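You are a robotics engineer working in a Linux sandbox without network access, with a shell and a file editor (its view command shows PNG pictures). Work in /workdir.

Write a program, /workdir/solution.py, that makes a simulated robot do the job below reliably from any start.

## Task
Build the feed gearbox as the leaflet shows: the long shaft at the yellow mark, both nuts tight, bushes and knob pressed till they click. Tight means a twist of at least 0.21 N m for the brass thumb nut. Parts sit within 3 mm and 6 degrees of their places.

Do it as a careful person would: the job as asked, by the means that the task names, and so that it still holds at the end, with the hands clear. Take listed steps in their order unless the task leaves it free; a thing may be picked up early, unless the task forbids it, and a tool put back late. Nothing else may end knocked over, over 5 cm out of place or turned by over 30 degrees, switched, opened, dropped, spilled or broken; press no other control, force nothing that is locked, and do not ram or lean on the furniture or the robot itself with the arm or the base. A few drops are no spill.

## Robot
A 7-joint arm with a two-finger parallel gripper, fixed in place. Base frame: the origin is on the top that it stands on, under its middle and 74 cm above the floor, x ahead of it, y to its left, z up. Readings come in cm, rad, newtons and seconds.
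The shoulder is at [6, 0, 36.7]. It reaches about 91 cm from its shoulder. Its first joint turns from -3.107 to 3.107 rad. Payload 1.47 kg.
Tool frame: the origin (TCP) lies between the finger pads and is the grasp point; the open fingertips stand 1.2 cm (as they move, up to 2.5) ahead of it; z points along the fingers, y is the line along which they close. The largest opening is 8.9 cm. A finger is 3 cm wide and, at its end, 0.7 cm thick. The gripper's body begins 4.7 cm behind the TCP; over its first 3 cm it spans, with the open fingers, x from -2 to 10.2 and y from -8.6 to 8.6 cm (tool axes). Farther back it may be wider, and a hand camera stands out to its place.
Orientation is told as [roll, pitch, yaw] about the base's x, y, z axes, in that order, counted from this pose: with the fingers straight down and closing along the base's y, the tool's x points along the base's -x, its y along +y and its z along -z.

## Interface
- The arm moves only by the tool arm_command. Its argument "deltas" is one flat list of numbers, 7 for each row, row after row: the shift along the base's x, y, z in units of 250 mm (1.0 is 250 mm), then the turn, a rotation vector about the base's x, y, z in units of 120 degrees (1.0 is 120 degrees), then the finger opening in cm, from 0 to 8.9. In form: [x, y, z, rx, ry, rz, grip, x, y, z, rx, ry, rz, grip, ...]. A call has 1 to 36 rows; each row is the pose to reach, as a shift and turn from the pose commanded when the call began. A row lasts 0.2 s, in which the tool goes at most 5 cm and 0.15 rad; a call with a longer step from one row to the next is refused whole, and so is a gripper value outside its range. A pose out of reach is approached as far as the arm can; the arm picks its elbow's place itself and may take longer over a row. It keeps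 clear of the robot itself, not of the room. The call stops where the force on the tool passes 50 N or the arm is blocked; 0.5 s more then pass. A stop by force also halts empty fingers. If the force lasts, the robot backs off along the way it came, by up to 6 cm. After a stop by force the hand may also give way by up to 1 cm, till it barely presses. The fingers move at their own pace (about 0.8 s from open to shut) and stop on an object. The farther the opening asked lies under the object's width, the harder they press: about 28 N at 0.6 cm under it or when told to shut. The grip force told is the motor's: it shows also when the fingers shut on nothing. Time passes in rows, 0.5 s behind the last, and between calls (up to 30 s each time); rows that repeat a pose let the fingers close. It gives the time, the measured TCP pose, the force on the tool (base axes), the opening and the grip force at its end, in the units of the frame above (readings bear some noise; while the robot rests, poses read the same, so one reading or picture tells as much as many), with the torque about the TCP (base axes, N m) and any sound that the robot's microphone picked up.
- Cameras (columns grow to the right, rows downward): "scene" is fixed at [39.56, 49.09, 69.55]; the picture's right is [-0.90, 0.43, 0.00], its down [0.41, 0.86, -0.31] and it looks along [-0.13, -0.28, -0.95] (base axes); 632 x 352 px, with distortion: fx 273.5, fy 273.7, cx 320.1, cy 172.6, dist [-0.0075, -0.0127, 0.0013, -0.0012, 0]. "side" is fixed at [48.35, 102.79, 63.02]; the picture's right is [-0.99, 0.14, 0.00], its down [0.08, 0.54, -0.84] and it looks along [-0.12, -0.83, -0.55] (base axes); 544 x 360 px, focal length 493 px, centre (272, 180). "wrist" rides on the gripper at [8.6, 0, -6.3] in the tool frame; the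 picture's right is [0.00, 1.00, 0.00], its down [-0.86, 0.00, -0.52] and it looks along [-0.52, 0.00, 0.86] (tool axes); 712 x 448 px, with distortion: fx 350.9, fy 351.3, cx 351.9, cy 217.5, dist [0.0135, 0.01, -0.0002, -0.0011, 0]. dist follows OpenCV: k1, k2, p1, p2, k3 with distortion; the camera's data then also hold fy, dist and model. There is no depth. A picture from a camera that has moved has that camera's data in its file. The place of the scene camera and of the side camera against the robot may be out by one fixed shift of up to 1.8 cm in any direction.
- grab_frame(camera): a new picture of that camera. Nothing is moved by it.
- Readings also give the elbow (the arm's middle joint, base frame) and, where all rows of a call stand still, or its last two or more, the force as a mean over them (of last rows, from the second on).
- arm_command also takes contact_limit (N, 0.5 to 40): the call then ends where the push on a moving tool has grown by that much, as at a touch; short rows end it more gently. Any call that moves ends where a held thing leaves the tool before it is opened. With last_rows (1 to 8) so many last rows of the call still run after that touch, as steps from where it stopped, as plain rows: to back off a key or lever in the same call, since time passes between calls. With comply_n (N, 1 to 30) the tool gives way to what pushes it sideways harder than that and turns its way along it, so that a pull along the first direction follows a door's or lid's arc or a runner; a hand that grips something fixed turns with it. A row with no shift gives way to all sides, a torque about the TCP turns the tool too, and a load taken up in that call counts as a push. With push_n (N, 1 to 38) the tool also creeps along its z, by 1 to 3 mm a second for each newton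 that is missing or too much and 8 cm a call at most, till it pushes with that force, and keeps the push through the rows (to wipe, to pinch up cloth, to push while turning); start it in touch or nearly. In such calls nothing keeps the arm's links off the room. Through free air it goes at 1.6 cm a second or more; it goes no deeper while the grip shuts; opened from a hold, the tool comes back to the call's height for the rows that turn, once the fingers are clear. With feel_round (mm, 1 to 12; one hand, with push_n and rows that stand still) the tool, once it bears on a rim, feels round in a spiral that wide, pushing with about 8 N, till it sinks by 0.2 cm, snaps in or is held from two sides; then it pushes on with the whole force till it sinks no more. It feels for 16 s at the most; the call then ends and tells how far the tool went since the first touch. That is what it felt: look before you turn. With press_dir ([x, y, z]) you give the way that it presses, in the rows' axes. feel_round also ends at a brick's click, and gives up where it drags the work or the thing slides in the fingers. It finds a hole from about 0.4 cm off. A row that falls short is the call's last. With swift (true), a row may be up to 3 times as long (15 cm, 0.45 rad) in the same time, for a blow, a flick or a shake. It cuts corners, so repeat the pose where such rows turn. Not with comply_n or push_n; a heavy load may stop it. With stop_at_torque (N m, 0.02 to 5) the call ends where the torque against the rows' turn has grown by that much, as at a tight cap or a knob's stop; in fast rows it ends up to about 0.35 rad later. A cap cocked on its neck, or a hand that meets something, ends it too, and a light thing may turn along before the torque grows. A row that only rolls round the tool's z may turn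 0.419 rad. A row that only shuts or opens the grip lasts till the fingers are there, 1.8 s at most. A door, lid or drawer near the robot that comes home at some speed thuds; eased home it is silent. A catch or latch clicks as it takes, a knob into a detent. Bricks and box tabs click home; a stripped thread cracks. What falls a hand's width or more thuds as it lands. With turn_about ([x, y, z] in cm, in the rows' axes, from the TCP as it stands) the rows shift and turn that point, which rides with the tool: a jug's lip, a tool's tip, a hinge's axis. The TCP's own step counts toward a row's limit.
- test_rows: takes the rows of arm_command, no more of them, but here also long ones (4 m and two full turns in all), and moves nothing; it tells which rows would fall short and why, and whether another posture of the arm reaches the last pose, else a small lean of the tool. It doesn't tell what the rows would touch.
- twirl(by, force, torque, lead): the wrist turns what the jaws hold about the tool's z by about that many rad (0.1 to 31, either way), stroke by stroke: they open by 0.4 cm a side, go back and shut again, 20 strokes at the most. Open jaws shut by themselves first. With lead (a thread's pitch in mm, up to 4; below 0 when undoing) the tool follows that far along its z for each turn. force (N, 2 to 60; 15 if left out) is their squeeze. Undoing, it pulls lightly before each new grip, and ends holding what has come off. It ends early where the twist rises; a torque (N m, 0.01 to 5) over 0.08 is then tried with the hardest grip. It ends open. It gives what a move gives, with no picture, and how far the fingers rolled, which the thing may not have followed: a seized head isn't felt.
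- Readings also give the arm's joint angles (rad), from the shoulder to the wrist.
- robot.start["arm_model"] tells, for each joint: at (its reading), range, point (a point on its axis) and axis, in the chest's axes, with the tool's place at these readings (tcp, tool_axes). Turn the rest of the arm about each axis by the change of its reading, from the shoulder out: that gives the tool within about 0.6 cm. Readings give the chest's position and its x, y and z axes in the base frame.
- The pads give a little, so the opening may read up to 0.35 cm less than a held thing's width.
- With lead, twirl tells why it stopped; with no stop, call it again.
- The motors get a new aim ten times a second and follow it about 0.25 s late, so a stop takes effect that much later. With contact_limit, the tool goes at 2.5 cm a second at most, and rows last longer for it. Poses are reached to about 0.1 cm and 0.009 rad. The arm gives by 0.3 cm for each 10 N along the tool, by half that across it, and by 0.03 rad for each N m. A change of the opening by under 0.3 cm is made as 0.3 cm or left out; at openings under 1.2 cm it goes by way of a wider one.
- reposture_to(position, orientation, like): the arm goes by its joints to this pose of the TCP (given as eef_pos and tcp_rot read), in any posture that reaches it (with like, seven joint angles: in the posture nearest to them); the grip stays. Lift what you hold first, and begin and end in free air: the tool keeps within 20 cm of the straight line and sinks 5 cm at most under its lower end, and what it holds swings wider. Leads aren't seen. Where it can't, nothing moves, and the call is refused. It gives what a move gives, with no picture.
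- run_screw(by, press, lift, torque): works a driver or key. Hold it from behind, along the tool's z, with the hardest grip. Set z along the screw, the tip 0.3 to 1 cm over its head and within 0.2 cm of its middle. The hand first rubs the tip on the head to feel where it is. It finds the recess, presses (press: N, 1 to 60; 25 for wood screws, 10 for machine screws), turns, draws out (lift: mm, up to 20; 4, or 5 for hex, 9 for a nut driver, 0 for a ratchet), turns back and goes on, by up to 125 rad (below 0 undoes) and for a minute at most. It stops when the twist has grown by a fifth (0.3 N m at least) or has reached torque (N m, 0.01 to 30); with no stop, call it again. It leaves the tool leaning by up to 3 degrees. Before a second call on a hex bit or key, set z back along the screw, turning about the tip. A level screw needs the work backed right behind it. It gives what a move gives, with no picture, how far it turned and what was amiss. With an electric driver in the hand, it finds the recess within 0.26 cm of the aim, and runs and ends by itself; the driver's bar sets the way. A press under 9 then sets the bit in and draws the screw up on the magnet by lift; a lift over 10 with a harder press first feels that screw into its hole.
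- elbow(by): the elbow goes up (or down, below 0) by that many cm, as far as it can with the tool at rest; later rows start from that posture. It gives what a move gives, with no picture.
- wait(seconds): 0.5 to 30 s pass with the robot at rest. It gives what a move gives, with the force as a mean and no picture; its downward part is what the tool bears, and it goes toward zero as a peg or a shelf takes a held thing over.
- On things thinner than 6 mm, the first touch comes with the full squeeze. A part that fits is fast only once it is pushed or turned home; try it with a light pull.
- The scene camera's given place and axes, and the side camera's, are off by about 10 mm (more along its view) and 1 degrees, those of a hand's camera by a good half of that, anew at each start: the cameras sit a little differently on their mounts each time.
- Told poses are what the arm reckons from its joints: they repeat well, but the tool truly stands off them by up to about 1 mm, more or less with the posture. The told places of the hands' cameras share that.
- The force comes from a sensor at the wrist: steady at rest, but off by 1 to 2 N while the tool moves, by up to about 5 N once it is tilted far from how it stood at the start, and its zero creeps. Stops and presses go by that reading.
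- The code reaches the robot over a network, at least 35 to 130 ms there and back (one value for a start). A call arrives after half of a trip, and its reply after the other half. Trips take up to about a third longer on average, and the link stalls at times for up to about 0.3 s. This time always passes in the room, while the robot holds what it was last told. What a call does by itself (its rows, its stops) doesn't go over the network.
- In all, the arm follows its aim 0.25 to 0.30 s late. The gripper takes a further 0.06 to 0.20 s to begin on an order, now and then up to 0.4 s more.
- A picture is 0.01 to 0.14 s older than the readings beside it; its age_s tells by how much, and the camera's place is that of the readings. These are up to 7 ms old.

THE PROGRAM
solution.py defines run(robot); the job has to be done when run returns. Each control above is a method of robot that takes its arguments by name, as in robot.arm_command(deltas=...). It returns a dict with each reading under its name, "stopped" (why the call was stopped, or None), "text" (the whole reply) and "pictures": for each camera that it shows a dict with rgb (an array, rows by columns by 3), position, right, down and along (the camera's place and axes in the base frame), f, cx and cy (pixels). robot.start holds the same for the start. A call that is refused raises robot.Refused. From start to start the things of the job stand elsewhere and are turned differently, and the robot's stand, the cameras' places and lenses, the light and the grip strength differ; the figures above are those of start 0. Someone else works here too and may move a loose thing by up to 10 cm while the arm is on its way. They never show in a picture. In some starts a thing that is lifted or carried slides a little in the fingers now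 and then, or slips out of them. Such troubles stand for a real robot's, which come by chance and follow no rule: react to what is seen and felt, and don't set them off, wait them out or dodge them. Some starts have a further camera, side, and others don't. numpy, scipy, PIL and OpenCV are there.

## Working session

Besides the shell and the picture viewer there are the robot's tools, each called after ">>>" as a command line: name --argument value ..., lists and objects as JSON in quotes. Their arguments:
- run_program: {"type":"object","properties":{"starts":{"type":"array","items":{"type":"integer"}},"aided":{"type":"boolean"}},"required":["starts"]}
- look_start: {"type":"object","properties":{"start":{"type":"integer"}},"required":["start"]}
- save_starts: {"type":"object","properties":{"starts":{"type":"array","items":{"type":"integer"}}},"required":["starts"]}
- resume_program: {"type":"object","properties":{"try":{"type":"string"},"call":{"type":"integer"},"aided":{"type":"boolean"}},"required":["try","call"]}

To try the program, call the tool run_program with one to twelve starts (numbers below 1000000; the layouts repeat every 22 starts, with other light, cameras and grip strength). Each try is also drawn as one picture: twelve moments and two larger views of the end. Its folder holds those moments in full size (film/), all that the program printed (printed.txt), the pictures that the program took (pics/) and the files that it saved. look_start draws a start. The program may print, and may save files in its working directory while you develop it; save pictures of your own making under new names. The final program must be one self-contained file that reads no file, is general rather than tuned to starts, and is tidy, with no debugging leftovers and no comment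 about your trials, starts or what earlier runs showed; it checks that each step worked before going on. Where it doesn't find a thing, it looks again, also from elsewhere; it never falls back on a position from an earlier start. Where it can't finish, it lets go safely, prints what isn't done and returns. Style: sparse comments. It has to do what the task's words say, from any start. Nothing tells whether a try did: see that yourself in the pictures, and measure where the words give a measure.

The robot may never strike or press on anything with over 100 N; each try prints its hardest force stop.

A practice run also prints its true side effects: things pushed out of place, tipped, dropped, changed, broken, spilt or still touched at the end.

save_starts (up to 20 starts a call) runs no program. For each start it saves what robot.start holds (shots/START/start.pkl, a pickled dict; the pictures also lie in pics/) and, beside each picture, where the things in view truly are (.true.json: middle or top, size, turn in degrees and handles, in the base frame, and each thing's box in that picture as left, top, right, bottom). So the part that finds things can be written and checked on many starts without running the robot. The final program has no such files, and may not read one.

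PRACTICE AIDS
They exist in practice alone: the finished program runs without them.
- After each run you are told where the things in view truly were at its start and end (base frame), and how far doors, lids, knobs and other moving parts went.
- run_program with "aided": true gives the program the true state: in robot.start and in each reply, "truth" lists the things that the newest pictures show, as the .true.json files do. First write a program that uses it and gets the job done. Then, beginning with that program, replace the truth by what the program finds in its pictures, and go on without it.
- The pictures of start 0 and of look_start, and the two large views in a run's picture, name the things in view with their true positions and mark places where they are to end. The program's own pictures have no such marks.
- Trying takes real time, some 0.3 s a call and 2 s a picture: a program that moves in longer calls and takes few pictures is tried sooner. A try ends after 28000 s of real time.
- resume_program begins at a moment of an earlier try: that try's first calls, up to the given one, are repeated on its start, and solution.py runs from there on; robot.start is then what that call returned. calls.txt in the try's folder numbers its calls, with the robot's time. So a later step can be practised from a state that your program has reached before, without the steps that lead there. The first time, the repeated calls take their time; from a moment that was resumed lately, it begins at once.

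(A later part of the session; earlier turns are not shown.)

View /workdir/v/a.png

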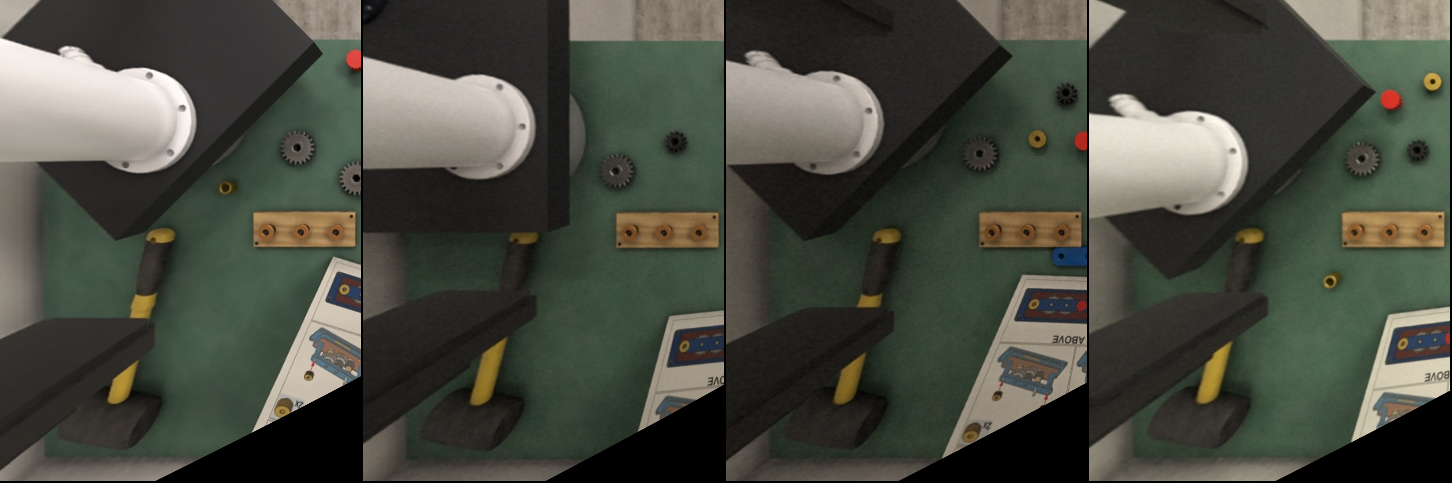

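```bash
cd /workdir; wc -l src/*.py dev/*; cat src/a_base.py src/b_view.py
```

```text
    88 src/a_base.py
   181 src/b_view.py
   198 src/c_parts.py
   145 src/d_bench.py
   117 src/e_arm.py
   140 src/f_hand.py
   238 src/g_job.py
   105 dev/base0.py
     5 dev/bench1.pkl
     4 dev/bench13.pkl
     5 dev/bench14.pkl
     7 dev/bench15.pkl
     6 dev/bench16.pkl
     5 dev/bench18.pkl
     6 dev/bench19.pkl
     4 dev/bench2.pkl
     6 dev/bench4.pkl
     4 dev/bench6.pkl
     4 dev/bench7.pkl
     5 dev/bench8.pkl
     4 dev/build.sh
    13 dev/c1.py
    21 dev/c10.py
     7 dev/c11.py
    27 dev/c12.py
    11 dev/c13.py
    13 dev/c2.py
    12 dev/c3.py
     5 dev/c4.py
    13 dev/c5.py
    28 dev/c6.py
    14 dev/c7.py
    16 dev/c8.py
    26 dev/c9.py
     2 dev/cal.pkl
    20 dev/found.pkl
    22 dev/geo0.py
    40 dev/lib.py
    16 dev/mont.py
     6 dev/shots.py
    26 dev/t1.py
    17 dev/t2.py
    39 dev/t3.py
    17 dev/t4.py
    14 dev/t5.py
    12 dev/t6.py
    14 dev/t7.py
    54 dev/tail.py
     1 dev/x0.npy
     1 dev/x1.npy
  1784 total
"""Builds the feed gearbox. Lengths are in cm, angles in rad, forces in N."""
import math
from collections import namedtuple
from dataclasses import dataclass
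from functools import cached_property, lru_cache
from itertools import combinations

import cv2
import numpy as np
from scipy import ndimage
from scipy.optimize import least_squares, minimize
from scipy.spatial.transform import Rotation

PI = math.pi
DEG = PI / 180
UP = np.array([0.0, 0.0, 1.0])
TOOL_DOWN = np.diag([-1.0, 1.0, -1.0])
CAMERA_IN_TOOL = np.array([8.6, 0.0, -6.3])
SHOULDER = np.array([6.0, 0.0, 36.7])

# The housing's own axes: x along the bores towards the yellow mark, z up from the bench.
PLATE_Z, PLATE_X, PLATE_Y = 2.6, 10.0, 3.2
BORE_RADIUS = 0.965
A, B, C = 4.0, 0.0, -4.0
STUDS = (8.5, -8.5)


def rot(vector):
    return Rotation.from_rotvec(vector).as_matrix()


def rotvec(matrix):
    return Rotation.from_matrix(matrix).as_rotvec()


def yawed(angle):
    c, s = math.cos(angle), math.sin(angle)
    return np.array([[c, -s, 0], [s, c, 0], [0, 0, 1.0]])


def tool_axes(heading, tilt=0.0):
    """The camera lies behind the heading; a positive tilt points the fingers to its side."""
    c, s = math.cos(tilt), math.sin(tilt)
    return yawed(heading) @ np.array([[c, 0, s], [0, 1, 0], [-s, 0, c]]) @ TOOL_DOWN


def wrap(angle, period=2 * PI):
    return (angle + period / 2) % period - period / 2


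def azimuth(p):
    return math.atan2(p[1] - SHOULDER[1], p[0] - SHOULDER[0])


def norm(v):
    return np.linalg.norm(v, axis=-1)


def circle(count):
    a = np.arange(count) * 2 * PI / count
    return np.c_[np.cos(a), np.sin(a), 0 * a]


class Pose(namedtuple('Pose', 'p R')):
    def __call__(self, *local):
        return np.asarray(local[0] if len(local) == 1 else local, float) @ self.R.T + self.p

    def __matmul__(self, other):
        return Pose(self(other.p), self.R @ other.R)

    def local(self, points):
        return (np.asarray(points, float) - self.p) @ self.R

    def inverse(self):
        return Pose(-self.p @ self.R, self.R.T)

    def moved(self, shift):
        return Pose(self.p + shift, self.R)

    @property
    def yaw(self):
        return math.atan2(-self.R[0, 1], self.R[1, 1])


def upright(x, y, z=0.0, yaw=0.0):
    return Pose(np.array([x, y, z], float), yawed(yaw))


# Colours as (red - green, green - blue) over the brightest channel.
MAT, GREY, BRASS, WOOD, COPPER, RUST, RED, BLUE = range(8)
CHROMA = {MAT: [(-0.18, 0.18), (-0.11, 0.14)], GREY: [(0.055, 0.09), (-0.02, 0.0)],
          BRASS: [(0.145, 0.37), (0.02, 0.45), (0.03, 0.3)], WOOD: [(0.19, 0.26)],
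          COPPER: [(0.3, 0.3), (0.3, 0.44)], RUST: [(0.47, 0.155), (0.32, 0.09)],
          RED: [(0.72, 0.05), (0.56, 0.03)], BLUE: [(-0.35, -0.38), (-0.08, -0.17)]}


def fingertip(opening):
    """How far the fingertips stand ahead of the TCP."""
    return math.sqrt(5.5 ** 2 - (opening / 2 - 0.9035) ** 2) - 2.954


class View:
    """A picture of the hand camera; `mount` corrects the camera's told place and axes."""

    def __init__(self, picture, tool, opening, mount):
        self.rgb = picture['rgb'].astype(np.float32)
        u, _, vt = np.linalg.svd(np.array([picture[k] for k in ('right', 'down', 'along')], float).T)
        self.told = Pose(np.array(picture['position'], float), u @ vt)
        self.focal = np.array([picture['f'], picture.get('fy', picture['f'])])
        self.centre = np.array([picture['cx'], picture['cy']])
        self.dist = np.array(picture.get('dist', [0.0] * 5), float)
        self.tool, self.opening = tool, opening
        self.correct(mount)

    def correct(self, mount):
        self.camera = self.told @ Pose(mount[:3], rot(mount[3:6]))

    def project(self, points):
        q = self.camera.local(points)
        depth = np.maximum(q[..., 2], 1e-3)
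        x, y = np.clip(q[..., 0] / depth, -1.6, 1.6), np.clip(q[..., 1] / depth, -1.6, 1.6)
        k1, k2, p1, p2, k3 = self.dist
        r = x * x + y * y
        gain = 1 + r * (k1 + r * (k2 + r * k3))
        return np.stack([x * gain + 2 * p1 * x * y + p2 * (r + 2 * x * x),
                         y * gain + p1 * (r + 2 * y * y) + 2 * p2 * x * y], -1) * self.focal + self.centre

    def rays(self, pixels):
        matrix = np.array([[self.focal[0], 0, self.centre[0]], [0, self.focal[1], self.centre[1]], [0, 0, 1]])
        xy = cv2.undistortPoints(np.array(pixels, float).reshape(-1, 1, 2), matrix, self.dist)[:, 0]
        return np.c_[xy, np.ones(len(xy))] @ self.camera.R.T

    def on_level(self, pixels, z):
        rays = self.rays(pixels)
        return self.camera.p + rays * ((z - self.camera.p[2]) / np.minimum(rays[:, 2], -1e-3))[:, None]

    def sample(self, image, pixels):
        flat = pixels.reshape(-1, 2).astype(np.float32)
        flat = np.pad(flat, ((0, -len(flat) % 256), (0, 0))).reshape(-1, 256, 2)
        values = cv2.remap(image, flat, None, cv2.INTER_LINEAR)
        return values.reshape(-1, *image.shape[2:])[:pixels[..., 0].size].reshape(pixels.shape[:-1] + image.shape[2:])

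    def inside(self, pixels, margin=3):
        height, width = self.rgb.shape[:2]
        return ((pixels > margin) & (pixels < [width - 1 - margin, height - 1 - margin])).all(-1)

    def sees(self, points):
        """Which points are in the picture and not behind a finger."""
        eye, target = self.tool.local(self.camera.p), self.tool.local(points)
        free = self.inside(self.project(points))
        for x in (1.7, 0, -1.7):
            share = (x - eye[0]) / np.minimum(target[..., 0] - eye[0], -1e-3)
            side = abs(eye[1] + share * (target[..., 1] - eye[1])) - self.opening / 2
            depth = fingertip(self.opening) - eye[2] - share * (target[..., 2] - eye[2])
            thickness = np.interp(depth, [0, 1, 4, 6], [1.1, 1.6, 2.4, 6])
            free &= ~((share < 1) & (depth > -0.2) & (side > -0.15) & (side < thickness))
        return free

    @cached_property
    def colours(self):
        """Each pixel's share in each colour class."""
        rgb = cv2.GaussianBlur(self.rgb, (0, 0), 0.6)
        top = rgb.max(2) + 10
        a, b = (rgb[..., 0] - rgb[..., 1]) / top, (rgb[..., 1] - rgb[..., 2]) / top
        far = np.dstack([np.min([np.hypot(a - u, b - v) for u, v in CHROMA[c]], 0) for c in sorted(CHROMA)])
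        shares = np.exp((far.min(2, keepdims=True) - far) / 0.03)
        shares /= shares.sum(2, keepdims=True)
        glare = (top > 250) & (b > 0.12)
        shares[glare] = [0.5 * (c in (BRASS, COPPER)) for c in sorted(CHROMA)]
        light = np.clip((top / cv2.dilate(top, np.ones((9, 9))) - 0.45) / 0.25, 0, 1)[..., None]
        metal = shares[..., [BRASS, WOOD, COPPER]]
        shares[..., [BRASS, WOOD, COPPER]] = metal * light
        shares[..., GREY] += (metal * (1 - light)).sum(2)
        height, width = top.shape
        pixels = np.mgrid[2:width:4, 2:height:4].T
        free = self.sees((self.camera.p + 50 * self.rays(pixels)).reshape(*pixels.shape[:2], 3))
        return (shares * cv2.resize(np.float32(free), (width, height))[..., None]).astype(np.float32)

    @cached_property
    def slopes(self):
        level = cv2.GaussianBlur(np.sqrt(self.rgb + 10), (0, 0), 0.8)
        return [cv2.Sobel(level, cv2.CV_32F, *order, scale=1 / 8) for order in ((1, 0), (0, 1))]

    def normals(self, points, tangents, outward):
        pixels = self.project(points)
        along = self.project(points + 0.01 * tangents) - pixels
        across = np.c_[along[:, 1], -along[:, 0]] / np.maximum(norm(along), 1e-9)[:, None]
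        side = ((self.project(points + 0.01 * outward) - pixels) * across).sum(1)
        return pixels, across * np.where(side < 0, -1, 1)[:, None]


def peak(profiles, steps):
    """Where each row peaks, between its samples."""
    k = profiles[:, 1:-1].argmax(1) + 1
    a, b, c = (profiles[np.arange(len(k)), k + i] for i in (-1, 0, 1))
    shift = np.clip(0.5 * (a - c) / np.minimum(a - 2 * b + c, -1e-6), -1, 1)
    return steps[k] + (steps[1] - steps[0]) * shift, b


def blobs(mask, least):
    count, labels, stats, _ = cv2.connectedComponentsWithStats(mask.astype(np.uint8))
    return [np.argwhere(labels == i)[:, ::-1].astype(float) for i in range(1, count) if stats[i, 4] >= least]


def oblong(points):
    """The middle, the direction of the long side and both sides of the smallest enclosing rectangle."""
    middle, (a, b), angle = cv2.minAreaRect(points[:, :2].astype(np.float32))
    return np.array(middle, float), angle * DEG + (PI / 2 if b > a else 0), max(a, b), min(a, b)


def find_housing(view):
    r, g, b = cv2.GaussianBlur(view.rgb, (0, 0), 0.8).transpose(2, 0, 1)
    red = (r > 1.14 * g + 4) & (r > b + 10) & (g - b < 0.6 * (r - g))
    yellow = (g > 1.25 * b + 10) & (r > g) & (g > 0.65 * r)
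    for blob in blobs(ndimage.binary_opening(red), 600):
        middle, yaw, length, width = oblong(view.on_level(blob, PLATE_Z))
        if abs(length / (2 * PLATE_X) - 1) > 0.12 or abs(width / (2 * PLATE_Y) - 1) > 0.15:
            continue
        patch = np.stack(np.meshgrid(np.linspace(5.2, 7.2, 21), np.linspace(-2.8, 2.8, 57), PLATE_Z), -1)
        poses = [upright(*middle, 0, yaw + turn) for turn in (0, PI)]
        marks = [view.sample(yellow.astype(np.float32), view.project(pose(patch))).sum() for pose in poses]
        if max(marks) > 15 + 2 * min(marks):
            return poses[int(np.argmax(marks))]
    return None


def plate_edges():
    points, outward = [], []
    for x in (A, B, C):
        points.append(circle(24) * BORE_RADIUS + [x, 0, PLATE_Z])
        outward.append(-circle(24))
    for side in (-1, 1):
        points += [[(x, side * PLATE_Y, PLATE_Z) for x in np.linspace(-8.8, 8.8, 30)],
                   [(side * PLATE_X, y, PLATE_Z) for y in np.linspace(-2.1, 2.1, 12)]]
        outward += [[(0, side, 0)] * 30, [(side, 0, 0)] * 12]
    return np.vstack(points), np.vstack(outward)


def measure_plate(view, housing, reach):
    """Finds the red-to-blue edges near where they should be."""
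    points, outward = plate_edges()
    outward = outward @ housing.R.T
    pixels, across = view.normals(housing(points), np.cross(UP, outward), outward)
    steps = np.arange(-reach - 1.5, reach + 1.51, 0.25)
    profiles = view.sample(view.rgb[..., 0] - view.rgb[..., 2], pixels[:, None] + across[:, None] * steps[:, None])
    shift, strength = peak(-ndimage.gaussian_filter1d(profiles, 3, axis=1, order=1), steps)
    good = (profiles[:, 0] > 15) & (profiles.min(1) < -8) & (abs(shift) < reach) & view.inside(pixels, 6)
    return points[good], (pixels + across * shift[:, None])[good], across[good]


def calibrate(views, guesses):
    """Fits the camera's mount and the housing's pose to the plate's edges in several views."""
    x = np.r_[np.zeros(6), np.mean([g.p[:2] for g in guesses], 0), guesses[0].yaw]
    for reach in (6, 4, 2.5, 2):
        edges = [measure_plate(view, guess, reach) for view, guess in zip(views, guesses)]

        def misfit(x):
            housing, out = upright(x[6], x[7], 0, x[8]), [x[:3] / 3, x[3:6] / 0.05]
            for view, (points, pixels, across) in zip(views, edges):
                view.correct(x)
                out.append(((view.project(housing(points)) - pixels) * across).sum(1))
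            return np.concatenate(out)

        x = least_squares(misfit, x, x_scale='jac').x if reach == 6 else x
        x = least_squares(misfit, x, loss='soft_l1', f_scale=0.3, x_scale='jac').x
        guesses = [upright(x[6], x[7], 0, x[8])] * len(views)
    return x[:6], guesses[0], float(np.median(abs(misfit(x))))
```

```bash
cd /workdir; cat src/c_parts.py src/d_bench.py
```

```text
@dataclass(eq=False)
class Kind:
    """A part as rings (radius, from, to) stacked on its axis, or as a bar (half length, half width, height)."""
    name: str
    colour: int
    rings: tuple = ()
    bore: float = 0.0
    teeth: int = 0
    bar: tuple = ()
    holes: tuple = ()

    @property
    def height(self):
        return self.bar[2] if self.bar else max(ring[2] for ring in self.rings)

    @property
    def widest(self):
        return max(self.rings)

    @cached_property
    def outline(self):
        """Edge points and their tangents."""
        loops = []
        if self.bar:
            x, y, z = self.bar
            corner = 1.2 if self.colour == BLUE else 0.1
            a = np.linspace(0, PI / 2, 5)
            loops.append(np.vstack([(np.c_[np.cos(a), np.sin(a), 0 * a] * corner) @ yawed(i * PI / 2).T
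                                    + [u * (x - corner), v * (y - corner), z]
                                    for i, (u, v) in enumerate([(1, 1), (-1, 1), (-1, -1), (1, -1)])]))
            loops += [circle(16) * radius + [at, 0, z] for at, radius in self.holes]
        elif self.teeth:
            tip, _, top = self.widest
            flank = np.array([(tip - 0.55, 0.14, top), (tip - 0.3, 0.16, top), (tip, 0.06, top)])
            tooth = np.vstack([flank * [1, -1, 1], flank[::-1]])
            loops.append(np.vstack([tooth @ yawed(2 * PI * i / self.teeth).T for i in range(self.teeth)]))
            loops.append(circle(24) * 1.1 + [0, 0, self.height])
            loops += [circle(6) @ yawed(PI / 6).T * self.bore / math.cos(PI / 6) + [0, 0, self.height - 0.1]]
        else:
            loops += [circle(40) * radius + [0, 0, z] for radius, low, high in self.rings for z in (low, high)]
            loops += [circle(24) * self.bore + [0, 0, self.height]] if self.bore else []
        points, tangents = [], []
        for loop in loops:
            for a, b in zip(loop, np.roll(loop, -1, 0)):
                count = max(1, round(norm(b - a) / (0.35 if self.bar else 0.18)))
                points += [a + (b - a) * (i + 0.5) / count for i in range(count)]
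                tangents += [(b - a) / norm(b - a)] * count
        return np.array(points), np.array(tangents)

    def edges(self, pose, view):
        """The edge points that the view shows, and their tangents, in the part's axes."""
        points, tangents = self.outline
        if self.rings and not self.teeth:
            eye = pose.local(view.camera.p)
            for radius, low, high in self.rings:
                spread = math.acos(min(1, radius / max(norm(eye[:2]), 1e-6)))
                for a in math.atan2(eye[1], eye[0]) + np.array([-spread, spread]) if spread > 0.8 else []:
                    side = [(radius * math.cos(a), radius * math.sin(a), z) for z in np.arange(low + 0.1, high, 0.18)]
                    points, tangents = np.vstack([points, side]), np.vstack([tangents, [UP] * len(side)])
            rays = (eye - points) / norm(eye - points)[:, None]
            path = points[:, None] + rays[:, None] * np.arange(0.1, 4, 0.1)[:, None]
            far, z = norm(path[..., :2]), path[..., 2]
            hidden = np.any([(far < radius - 0.02) & (z > low + 0.01) & (z < high - 0.01)
                             for radius, low, high in self.rings], axis=(0, 2))
            points, tangents = points[~hidden], tangents[~hidden]
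        seen = view.sees(pose(points))
        return points[seen], tangents[seen]


BUSH = Kind('bush', COPPER, ((0.77, 0, 1.7), (1.19, 1.7, 2.27)), 0.51)
WASHER = Kind('washer', COPPER, ((1.2, 0, 0.4),), 0.5)
SPACER = Kind('spacer', BRASS, ((1.0, 0, 1.58),), 0.66)
NUT = Kind('thumb nut', BRASS, ((1.38, 0, 1.4),), 0.4)
KNOB = Kind('knob', RED, ((1.0, 0, 1.35), (1.48, 1.35, 2.48)))
SMALL_GEAR = Kind('small gear', GREY, ((1.72, 0.2, 1.4), (1.1, 0, 1.6)), 0.58, 12)
LARGE_GEAR = Kind('large gear', GREY, ((2.7, 0.2, 1.4), (1.1, 0, 1.6)), 0.58, 20)
SHORT_SHAFT = Kind('short shaft', GREY, ((0.5, 0, 2.2), (0.6, 2.2, 5.4), (0.45, 5.4, 6.9)))
LONG_SHAFT = Kind('long shaft', GREY, ((0.5, 0, 2.2), (0.6, 2.2, 5.4), (0.45, 5.4, 9.0)))
BRIDGE = Kind('bridge', BLUE, bar=(9.97, 1.48, 0.97), holes=((A, 0.48), (B, 0.48), (C, 0.48), (8.5, 0.44), (-8.5, 0.44)))
RACK = Kind('shaft rack', WOOD, bar=(7.14, 1.8, 2.2))
STRIP = Kind('washer strip', WOOD, bar=(8.3, 2.8, 0.9))


def edge_score(kind, poses, views):
    """How well the pictures' edges bear the part out at each of some nearby poses, from 0 to 1."""
    middle = poses[len(poses) // 2]
    places, turns = np.array([pose.p for pose in poses]), np.array([pose.R.T for pose in poses])
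    total, count = np.zeros(len(poses)), 0
    for view in views:
        points, tangents = kind.edges(middle, view)
        if len(points):
            pixels = view.project(points @ turns + places[:, None])
            along = view.project((points + 0.02 * tangents) @ turns + places[:, None]) - pixels
            along /= np.maximum(norm(along), 1e-9)[..., None]
            du, dv = (view.sample(slope, pixels) for slope in view.slopes)
            across = norm(du * along[..., 1:] - dv * along[..., :1]) - norm(du * along[..., :1] + dv * along[..., 1:])
            total += (np.maximum(across, 0) / (abs(across) + 0.35)).sum(1)
            count += len(points)
    return total / max(count, len(kind.outline[0]) / 4)


def fit(kind, pose, views, moves):
    """Searches the moves (shift, turn about the part's middle, first step as a share) for the best edges."""
    moves = [(np.asarray(shift, float), np.asarray(turn, float), share) for shift, turn, share in moves]
    shifts, turns = (np.array([move[i] for move in moves]) for i in (0, 1))
    steps, middle = np.array([move[2] for move in moves]), np.array([0, 0, kind.height / 2])
    axes = [np.linspace(-1, 1, 2 * round(1 / step) + 1) for step in steps]
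    for _ in range(5):
        grid = np.stack(np.meshgrid(*axes, indexing='ij'), -1).reshape(-1, len(moves))
        poses = [Pose(pose(middle) + shift - R @ middle, R)
                 for shift, R in zip(grid @ shifts, rot(grid @ turns) @ pose.R)]
        scores = edge_score(kind, poses, views)
        pose, steps = poses[int(scores.argmax())], steps / 2
        axes = [np.array([-step, 0, step]) for step in steps]
    return pose, float(scores.max())


def slide(direction, reach, step=0.08):
    return np.asarray(direction) * reach, np.zeros(3), step / reach


def spin(axis, reach, step):
    return np.zeros(3), np.asarray(axis) * reach, step / reach


def fit_standing(kind, pose, views, reach):
    moves = [slide([1, 0, 0], reach), slide([0, 1, 0], reach)]
    if kind.bar:
        moves.append(spin(UP, 2 * DEG, 0.7 * DEG))
    elif kind.teeth:
        moves.append(spin(UP, PI / kind.teeth, PI / kind.teeth / 4))
    return fit(kind, pose, views, moves)


class Plan:
    """The bench from above, as the views' colours at some heights."""
    STEP = 0.125

    def __init__(self, views, pose, half_x, half_y):
        self.views, self.levels = views, {}
        x, y = np.meshgrid(np.arange(-half_x, half_x, self.STEP), np.arange(-half_y, half_y, self.STEP))
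        self.points = pose(np.dstack([x, y, 0 * x]))

    def level(self, z):
        if z not in self.levels:
            points = self.points + z * UP
            total = np.zeros(points.shape[:2] + (len(CHROMA),), np.float32)
            for view in self.views:
                weight = (view.camera.p[2] / norm(view.camera.p - points)) ** 8
                total += view.sample(view.colours, view.project(points)) * np.float32(weight[..., None])
            self.levels[z] = total / (total.sum(2, keepdims=True) + 1e-9)
        return self.levels[z]

    def ring(self, image, inner, outer):
        n = int(outer / self.STEP) + 1
        far = np.hypot(*np.mgrid[-n:n + 1, -n:n + 1]) * self.STEP
        kernel = ((far >= inner) & (far <= outer)).astype(np.float32)
        return cv2.filter2D(image, -1, kernel / kernel.sum())

    def round_parts(self, kind):
        radius, _, top = kind.widest
        level = self.level(2.3 if top > 2 else 1.5)
        own = level[..., kind.colour]
        solid = radius - (0.6 if kind.teeth else 0.08)
        score = self.ring(own, kind.bore + 0.08, solid) - self.ring(own, radius + 0.15, radius + 0.5)
        if kind.teeth:
            score -= abs(self.ring(own, radius - 0.4, radius) - 0.55) * 0.7
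        elif kind.bore:
            score -= 0.6 * self.ring(own, 0, kind.bore - 0.15)
        score *= np.minimum(self.ring(level[..., MAT], radius + 0.3, radius + 1.2) / 0.25, 1)
        peaks = (score > 0.25) & (score == ndimage.maximum_filter(score, 17))
        return [(float(value), upright(*point[:2])) for value, point in zip(score[peaks], self.points[peaks])]

    def bars(self, kind):
        x, y, top = kind.bar
        level = self.level(2.3 if top > 2 else 1.0)
        own = level[..., WOOD] + level[..., COPPER] if kind.colour == WOOD else level[..., BLUE]
        own, mat = (cv2.resize(image, None, fx=0.5, fy=0.5, interpolation=cv2.INTER_AREA)
                    for image in (own, level[..., MAT]))
        n = int((x + 1.5) / self.STEP / 2)
        v, u = np.mgrid[-n:n + 1, -n:n + 1] * self.STEP * 2
        best = (0.0, None)
        across = self.points[0, 1] - self.points[0, 0]
        for angle in np.arange(0, PI, 3 * DEG):
            c, s = math.cos(angle), math.sin(angle)
            out = np.maximum(abs(u * c + v * s) - x, abs(v * c - u * s) - y)
            inner, outer = (np.float32(mask) / mask.sum() for mask in (out < 0, (out > 0.2) & (out < 1)))
            score = cv2.filter2D(own, -1, inner - outer) * np.minimum(cv2.filter2D(mat, -1, outer) / 0.3, 1)
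            _, value, _, (i, j) = cv2.minMaxLoc(score)
            if value > best[0]:
                place = self.points[2 * j:2 * j + 2, 2 * i:2 * i + 2].mean((0, 1))
                best = value, upright(*place[:2], 0, angle + math.atan2(across[1], across[0]))
        return [best] if best[0] > 0.45 else []

    def find(self, kind):
        return sorted(self.bars(kind) if kind.bar else self.round_parts(kind), key=lambda found: -found[0])


@dataclass(eq=False)
class Part:
    kind: Kind
    pose: Pose
    fitted: bool = False

    def solids(self):
        if self.kind.bar:
            return [solid(self.pose, *self.kind.bar[:2], 0, 0, self.kind.height)]
        return [solid(self.pose, 0, 0, radius, low, high) for radius, low, high in self.kind.rings]


def solid(pose, half_x, half_y, radius, low, high):
    """A box with rounded uprights; with no half sides, a cylinder."""
    return Pose(pose(0, 0, (low + high) / 2), pose.R), np.array([half_x, half_y, (high - low) / 2]), radius


def distance(points, shape):
    pose, half, radius = shape
    out = abs(pose.local(points)) - half
    side = norm(np.maximum(out[..., :2], 0)) + np.minimum(out[..., :2].max(-1), 0) - radius
    return np.hypot(np.maximum(side, 0), np.maximum(out[..., 2], 0)) + np.minimum(np.maximum(side, out[..., 2]), 0)


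def corners(shape, margin):
    pose, half, radius = shape
    ring = circle(16) @ yawed(PI / 16).T
    ring = ring * (radius + margin) + np.sign(ring) * half
    return pose(np.vstack([ring - UP * half, ring + UP * (half + margin)]))


ORIGIN = upright(0, 0)
STAND = [solid(upright(0, 4.5), 14.2, 18, 0, 6, 10.5), solid(ORIGIN, 0, 0, 11.8, 0, 6),
         solid(upright(*SHOULDER[:2]), 0, 0, 7, 10, 44)]


def housing_solids(pose):
    return [solid(pose, 11.7, 3.6, 0.5, 0, 0.9), solid(pose, 9.4, 2.7, 0.9, 0, PLATE_Z)] + [
        solid(pose @ upright(x, 0), 0, 0, radius, 0, top) for x in STUDS for radius, top in ((1.0, 7.05), (0.4, 8.7))]


def leaning_board(views, rim, facing):
    """The foot, the length and the lean of a printed board, such as the leaflet, among a footprint's rim points."""
    best = []
    for yaw in np.arange(0, 2 * PI, DEG):
        depth = (rim - facing) @ yawed(yaw)[:, 1]
        for level in np.arange(max(depth.min(), 0), min(depth.min() + 3, depth.max()), 0.5):
            near = abs(depth - level) < 0.6
            if near.sum() > len(best):
                best, foot = rim[near], upright(*rim[near].mean(0)[:2], 0, yaw)
    if len(best) < 20:
        return None
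    ends = np.percentile(foot.local(best)[:, 0], [0, 100])
    x, up = np.meshgrid(np.arange(ends[0] + 1, ends[1] - 1, 0.25), np.arange(1, 16, 0.25))
    shades = [cv2.GaussianBlur(view.rgb[..., 0], (0, 0), 2.5) for view in views]

    def unlikeness(lean, shift=0.0, turn=0.0):
        face = (foot @ upright(0, shift, 0, turn))(np.dstack([x, up * math.sin(lean), up * math.cos(lean)]))
        looks = [(view.sample(shade, view.project(face)), view.sees(face)) for view, shade in zip(views, shades)]
        return -np.mean([np.corrcoef(a[s & t], b[s & t])[0, 1] for (a, s), (b, t) in combinations(looks, 2)
                         if (s & t).mean() > 0.12] or 0)

    first = np.array([min(np.arange(4, 50, 3) * DEG, key=unlikeness), 0, 0])
    simplex = first + np.diag([0.05, -0.5, 0.02, 0])[:, :3]
    best = minimize(lambda x: unlikeness(*x), first, method='Nelder-Mead',
                    options=dict(initial_simplex=simplex, maxfev=60))
    lean, shift, turn = best.x
    return (foot @ upright(0, shift, 0, turn), ends, lean) if best.fun < -0.6 and lean > 0.1 else None


class Bench:
    """What stands where: the housing, the parts, and the heights of all other things."""
    HALF = (50, 36)

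    def __init__(self, housing):
        self.housing, self.parts, self.fixtures = housing, [], []
        x, y = np.mgrid[-self.HALF[0]:self.HALF[0] + 1, -self.HALF[1]:self.HALF[1] + 1]
        self.cells = housing(np.dstack([x, y, 0 * x]))
        self.mat = np.zeros(x.shape, bool)
        self.set_heights(np.zeros(x.shape))

    def set_heights(self, heights):
        self.heights = heights
        taken = np.arange(45) < heights[..., None]
        self.room = ndimage.distance_transform_edt(~taken) - 0.8 if taken.any() else np.full(taken.shape, 99.0)

    def solids(self, but=None):
        return STAND + housing_solids(self.housing) + [
            shape for part in self.parts + self.fixtures if part is not but for shape in part.solids()]

    def carve(self, views):
        """Space is free where some view sees the mat, or a known thing, through it."""
        voxels = self.cells[:, :, None] + UP * (np.arange(32)[:, None] + 0.5)
        free, seen = np.zeros(voxels.shape[:3], bool), np.zeros(self.mat.shape, bool)
        for view in views:
            clear = np.uint8(view.colours[..., MAT] > 0.5) * 255
            self.mat |= view.sample(clear, view.project(self.cells)) > 200
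            for shape in self.solids()[len(STAND):]:
                cv2.fillConvexPoly(clear, cv2.convexHull(np.int32(view.project(corners(shape, 0.5)))), 255)
            free |= view.sample(clear, view.project(voxels)) > 200
            seen |= view.sample(view.colours, view.project(self.cells)).sum(2) > 0.99
        top, square = np.zeros(self.mat.shape, np.uint8), np.ones((3, 3))
        self.mat = ndimage.binary_opening(self.mat, square)
        cv2.fillConvexPoly(top, cv2.convexHull(np.int32(np.argwhere(self.mat)[:, ::-1])), 1)
        self.top = ndimage.distance_transform_edt(top)
        taken = seen & ~free[..., 0] & (self.top > 1) & (distance(self.cells + 8 * UP, STAND[0]) > 1.5)
        heights = np.cumprod(~free, 2).sum(2) * ndimage.binary_opening(taken, square)
        labels, count = ndimage.label(heights > 0)
        for own in (labels == i for i in range(1, count + 1)):
            rim = self.cells[own & ~ndimage.binary_erosion(own) & ndimage.binary_dilation(self.mat, iterations=2)]
            board = leaning_board(views, rim, self.housing.p) if len(rim) > 30 else None
            if board:
                foot, ends, lean = board
                x, y, _ = foot.local(self.cells).transpose(2, 0, 1)
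                under = own & (x > ends[0] - 4) & (x < ends[1] + 4)
                heights = np.where(under, np.minimum(heights, np.maximum(y / math.tan(lean), 1)), heights)
        self.set_heights(heights)

    def lookup(self, grid, points, order=1):
        index = self.housing.local(points) + [*self.HALF, -0.5]
        return ndimage.map_coordinates(grid, np.moveaxis(index, -1, 0)[:grid.ndim], order=order, mode='nearest')

    def clearance(self, points, but=None, enough=2.0):
        middle = points.mean(0)
        spread = norm(points - middle).max()
        gaps = [distance(points, shape).min() for shape in self.solids(but)
                if distance(middle, shape) < spread + enough]
        return min([enough, self.lookup(self.room, points).min()] + gaps)

    def take_stock(self, views, kinds, area, half_x, half_y):
        """Finds the parts in an area. Returns them, the surest first."""
        plan, found = Plan(views, area, half_x, half_y), []
        for kind in kinds:
            for colour, pose in plan.find(kind)[:6]:
                near = sorted((v for v in views if v.sees(pose.p)), key=lambda v: norm(v.camera.p - pose.p))[:3]
                pose, edges = fit_standing(kind, pose, near, 0.32)
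                found.append((colour * edges / (0.6 if kind.teeth else 1), Part(kind, pose)))
        parts = []
        for score, part in sorted(found, key=lambda entry: -entry[0]):
            apart = all(distance(part.pose(0, 0, 0.5), shape) > 0.5 for other in parts for shape in other.solids())
            if score > 0.32 and apart:
                parts.append(part)
        return parts
```

```bash
cd /workdir; cat src/e_arm.py src/f_hand.py
```

```text
class Trouble(Exception):
    """A step went wrong in a way that a fresh look and another try may mend."""


def skin(low, high, step):
    """Points on the faces of a box."""
    axes = [np.linspace(a, b, max(2, math.ceil((b - a) / step) + 1)) for a, b in zip(low, high)]
    grid = np.stack(np.meshgrid(*axes), -1).reshape(-1, 3)
    return grid[((grid == low) | (grid == high)).any(1)]


@lru_cache(None)
def hand_points(opening):
    """The outside of the fingers, the gripper, the camera and the wrist, in the tool's axes."""
    finger = skin((-1, 0, 0), (1, 1, 1), 0.34)[:, :2]
    finger = np.unique(finger[(abs(finger[:, 0]) == 1) | (finger[:, 1] % 1 == 0)], axis=0)
    parts = [skin((-3.9, -5.7, -15.5), (3.9, 5.7, -8), 1.5), skin((-2, -5.7, -8), (2, 5.7, -4.7), 0.9),
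             skin((-6, -2, -13), (-3.5, 2, -8), 1.3), skin((3, -2.2, -10.5), (11.5, 2.2, -6), 1.1)]
    parts += [circle(16) * 4.4 - z * UP for z in range(16, 27, 2)]
    for depth in (0, 0.3, 0.6, 1, 1.5, 2, 2.6, 3.2, 3.8, 4.4, 5, 5.7, 6.5, 7.5, 8.5, 10):
        thickness = np.interp(depth, [0, 1, 3.5, 5, 6.5], [0.7, 1.3, 2.0, 3.3, 4.4])
        layer = np.c_[1.5 * finger[:, 0], opening / 2 + thickness * finger[:, 1], np.full(len(finger), -depth)]
        parts += [layer * [1, side, 1] + fingertip(opening) * UP for side in (-1, 1)]
    return np.vstack(parts)


class Kinematics:
    def __init__(self, start):
        model, chest = start['arm_model'], np.array(start['chest position'], float)
        self.at, self.limits = np.array(model['at']), np.array(model['range'])
        self.points, self.axes = np.array(model['point']) + chest, np.array(model['axis'], float)
        self.axes /= norm(self.axes)[:, None]
        self.tool = Pose(np.array(model['tcp']) + chest, np.array(model['tool_axes'], float).T)

    def forward(self, q):
        link, points, axes = ORIGIN, [], []
        for point, axis, turn in zip(self.points, self.axes, rot(self.axes * (q - self.at)[:, None])):
            points.append(link(point))
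            axes.append(link.R @ axis)
            link = link @ Pose(point - turn @ point, turn)
        return link @ self.tool, np.array(points), np.array(axes)

    def solve(self, pose):
        """The joint angles with the elbow upright, or None where they are near a limit or a stretched arm."""
        wrist = pose(0, 0, -24.7)
        if norm(wrist - SHOULDER) > 73:
            return None
        q = np.array([azimuth(wrist), 0.4, 0, 2.0, 0, 0.8, wrap(azimuth(wrist) - pose.yaw - PI)])
        stiff = np.array([0, 0, 9e-4, 0, 1e-6, 0, 0])
        for _ in range(40):
            tool, points, axes = self.forward(q)
            error = np.r_[(pose.p - tool.p) / 20, rotvec(pose.R @ tool.R.T)]
            jacobian = np.r_[np.cross(axes, tool.p - points).T / 20, axes.T]
            step = np.linalg.solve(jacobian.T @ jacobian + np.diag(stiff + 1e-4), jacobian.T @ error - stiff * q)
            q = q + step * min(1, 0.4 / (abs(step).max() + 1e-9))
            if abs(step).max() < 2e-3:
                break
        q[6] = wrap(q[6])
        spare = np.minimum(q - self.limits[:, 0], self.limits[:, 1] - q)
        return q if norm(error) < 0.005 and (spare > [0.1, 0.1, 2.5, 0.04, 1, 0.1, 0.3]).all() and q[3] > 0.75 else None


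class Arm:
    def __init__(self, robot):
        self.robot, self.state = robot, robot.start
        self.kinematics = Kinematics(robot.start)
        self.aim, self.opening, self.mount = self.tool, 8.9, np.zeros(6)

    @property
    def tool(self):
        turn = Rotation.from_euler('xyz', self.state['tcp_rot']).as_matrix()
        return Pose(np.array(self.state['eef_pos'], float), turn @ TOOL_DOWN)

    @property
    def width(self):
        return self.state['gripper_width']

    @property
    def clicked(self):
        return any(line.startswith('heard') and ('snap' in line or 'click' in line)
                   for line in self.state['text'].splitlines())

    def look(self):
        picture = self.robot.grab_frame(camera='wrist')['pictures']['wrist']
        return View(picture, self.tool, max(self.width, 0), self.mount)

    def rows(self, poses, **options):
        """Runs one row for each pose. Tells whether the tool got through them all."""
        deltas = np.array([np.r_[(pose.p - self.aim.p) / 25, rotvec(pose.R @ self.aim.R.T) / (120 * DEG), self.opening]
                           for pose in poses])
        self.state = self.robot.arm_command(deltas=deltas.ravel().tolist(), **options)
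        through = not self.state['stopped'] and 'out of reach' not in self.state['text']
        self.aim = poses[-1] if through and not {'push_n', 'comply_n'} & set(options) else self.tool
        return through

    def move(self, pose, step=2.5, **options):
        start, turn = self.aim, rotvec(pose.R @ self.aim.R.T)
        count = max(1, math.ceil(norm(pose.p - start.p) / step), math.ceil(norm(turn) / 0.1))
        poses = [Pose(start.p + (pose.p - start.p) * share, rot(turn * share) @ start.R)
                 for share in np.linspace(0, 1, count + 1)[1:]] + [pose]
        return all(self.rows(poses[i:i + 36], **options) for i in range(0, len(poses), 36))

    def stay(self, count=2, **options):
        return self.rows([self.aim] * count, **options)

    def grip(self, opening):
        self.opening = float(np.clip(opening, 0, 8.9))
        self.stay(3)

    def jump(self, pose, q):
        angles = Rotation.from_matrix(pose.R @ TOOL_DOWN).as_euler('xyz')
        self.state = self.robot.reposture_to(position=pose.p.tolist(), orientation=angles.tolist(), like=q.tolist())
        self.aim = self.tool if self.state['stopped'] else pose
        if self.state['stopped']:
            raise Trouble('the arm met something on its way')


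# For each kind: its width between the pads, and how far above its bottom the fingertips reach.
GRIPS = {BUSH: (2.4, 1.6), WASHER: (2.4, -0.15), SPACER: (2.0, 0.35), NUT: (2.8, 0.35), KNOB: (3.0, 1.2),
         SMALL_GEAR: (3.35, 0.4), LARGE_GEAR: (5.35, 0.4), SHORT_SHAFT: (1.1, 3.2), LONG_SHAFT: (1.1, 3.2),
         BRIDGE: (3.0, 0.25)}
SHAFTS = (SHORT_SHAFT, LONG_SHAFT)
TILTS = np.array([0, 8, -8, 16, -16, 24, -24, 32, -32, 40]) * DEG
HOVER = 12.5
Grasp = namedtuple('Grasp', 'tool hover opening')


def headings(part):
    """The headings at which the pads meet flats, two teeth, or just the round side."""
    kind, yaw = part.kind, part.pose.yaw
    if kind.teeth:
        return yaw + (np.arange(kind.teeth) + 0.5) * 2 * PI / kind.teeth
    if kind in SHAFTS:
        return yaw + (np.arange(6) + 0.5) * PI / 3
    return yaw + np.arange(2) * PI if kind.bar else np.arange(36) * PI / 18


def grasp_pose(part, heading, tilt, offset):
    width, reach = GRIPS[part.kind]
    axes = tool_axes(heading, tilt)
    offset += np.sign(tilt) * -0.8 * min(abs(tilt) / (24 * DEG), 1)
    tool = Pose(part.pose(0, 0, reach) - axes @ [offset, 0, fingertip(width)], axes)
    lowest = min(tool(x, 0, fingertip(width - 0.3))[2] for x in (-1.5, 1.5))
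    return tool.moved(UP * max(0, 0.2 - lowest)), offset


class Hand:
    """Moves the arm about the bench without touching anything."""

    def __init__(self, arm, bench):
        self.arm, self.bench = arm, bench
        self.held, self.hold = None, None

    def clearance(self, tool, opening, but=None):
        return self.bench.clearance(tool(hand_points(round(opening, 1))), but)

    def posture(self, tool):
        q = self.arm.kinematics.solve(tool)
        if q is not None:
            joints = self.arm.kinematics.forward(q)[1][4:5]
            if self.bench.lookup(self.bench.room, joints).min() > 6:
                return q
        return None

    def clear_between(self, q0, q1):
        points = hand_points(round(self.arm.width, 1))[::3]
        if self.held:
            points = np.vstack([points] + [corners(shape, 0) for shape in Part(self.held.kind, self.hold).solids()])
        shares = np.linspace(0, 1, 6 + int(8 * abs(q1 - q0).max()))[1:-1]
        gaps = [self.bench.clearance(self.arm.kinematics.forward(q0 + (q1 - q0) * share)[0](points), self.held)
                for share in shares]
        return all(gap > min(1.5, 0.3 + 8 * min(share, 1 - share)) for gap, share in zip(gaps, shares))

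    def travel(self, tool):
        """Goes by the joints, over higher ground where need be. Tells whether it found a way."""
        arm = self.arm
        for rise, fall in ((0, 0), (6, 0), (0, 6), (8, 8), (18, 0), (0, 18), (18, 18), (28, 28)):
            stops = [arm.aim.moved(rise * UP)] * (rise > 0) + [tool.moved(fall * UP)] * (fall > 0) + [tool]
            postures = [np.array(arm.state['joint angles'])] + [self.posture(stop) for stop in stops]
            if all(q is not None for q in postures) and all(map(self.clear_between, postures, postures[1:])):
                try:
                    for stop, q in zip(stops, postures[1:]):
                        arm.jump(stop, q)
                    return True
                except arm.robot.Refused:
                    continue
        return False

    def look_at(self, target, away, heading=None, steepest=88):
        """A view of the target, from as nearly above as the arm can manage."""
        usual = azimuth(target) + PI if heading is None else heading
        options = [(pitch, turn, far) for pitch in range(steepest, 40, -12) for far in (away, away + 6)
                   for turn in (0, 30, -30, 60, -60, 90, -90, 130, -130)]
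        for pitch, turn, far in sorted(options, key=lambda o: -o[0] + 0.15 * abs(o[1]) + 2.5 * o[2]):
            axes = tool_axes(usual + turn * DEG, (pitch - 59) * DEG)
            tool = Pose(target - axes @ (CAMERA_IN_TOOL + far * np.array([-0.52, 0, 0.86])), axes)
            if self.clearance(tool, self.arm.width) > 1.5 and self.posture(tool) is not None and self.travel(tool):
                self.arm.stay()
                return self.arm.look()
        raise Trouble('there is no place to look from')

    def hover_over(self, tool, opening, but, lowest):
        """The pose from which the tool can come straight in, from above or along its fingers."""
        for way in (UP, -tool.R[:, 2] / -tool.R[2, 2]):
            path = [tool.moved(way * (HOVER - lowest) * share) for share in (0.3, 0.6, 1)]
            if all(self.clearance(pose, opening, but) > 0.15 for pose in path) and self.posture(path[-1]) is not None:
                return path[-1]
        return None

    def placing(self, part, hold, targets, release):
        """The cheapest of the targets, each a cost and a pose of the part, with the tool's pose for it."""
        best, width = (math.inf, None, None), GRIPS[part.kind][0]
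        options = [(cost, target, target @ hold.inverse()) for cost, target in targets]
        options = [(cost + 0.3 * abs(wrap(azimuth(tool.p) - tool.yaw - PI)), target, tool)
                   for cost, target, tool in options]
        for cost, target, tool in sorted(options, key=lambda option: option[0]):
            if cost >= best[0]:
                break
            gap = min(self.clearance(tool, opening, part) for opening in (width, width + release))
            cost += 4 * max(0, 0.6 - gap)
            if gap > 0.12 and cost < best[0] and all(
                    self.posture(tool.moved(UP * rise)) is not None for rise in (0, HOVER - target.p[2])):
                best = cost, target, tool
        return best

    def plan_grasp(self, part, later, banned):
        """The cheapest grasp; `later` gives the cost of what follows from a way of holding the part."""
        kind, width = part.kind, GRIPS[part.kind][0]
        offsets = (0, 1.5, -1.5, 3, -3, 4.5, -4.5) if kind.bar else (0, 0.4, -0.4, 0.8, -0.8)
        options = [(4 * abs(tilt) + abs(offset) * (0.5 if kind.bar else 2) + 0.2 * abs(wrap(
            azimuth(part.pose.p) - heading - PI)), heading, tilt, offset)
            for heading in headings(part) for tilt in TILTS for offset in offsets]
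        best, best_cost, costs = None, math.inf, {}
        for cost, heading, tilt, offset in sorted(options):
            if cost + min(costs.values(), default=0) * (len(costs) > 60) >= best_cost:
                break
            tool, along = grasp_pose(part, heading, tilt, offset)
            if (abs(along) > 0.9 and not kind.bar) or norm(tool(0, 0, -24.7) - SHOULDER) > 71 or any(
                    norm(tool.p - other.p) < 1.5 and norm(rotvec(tool.R @ other.R.T)) < 0.25 for other in banned):
                continue
            gaps = [(min(self.clearance(tool, width + extra, part), 0.7) + 0.5 * extra, extra) for extra in (1.1, 0.6)]
            gap, extra = max(gaps)
            gap = min(gap - 0.5 * extra, self.clearance(tool, width, part))
            cost += 5 * max(0, 0.7 - gap) + 2 * (1.1 - extra)
            if gap < 0.1 or cost >= best_cost or tool(11.5, 0, -6)[2] < 0.8 or self.posture(tool) is None:
                continue
            hold = tool.inverse() @ (part.pose if kind.teeth or kind.bar or kind in SHAFTS
                                     else upright(*part.pose.p, heading))
            key = tuple(np.r_[hold.p, hold.R[0]].round(2))
            if key not in costs:
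                costs[key] = later(hold)
            hover = cost + costs[key] < best_cost and self.hover_over(tool, width + extra, part, part.pose.p[2])
            if hover:
                best, best_cost = Grasp(tool, hover, width + extra), cost + costs[key]
        return best
```

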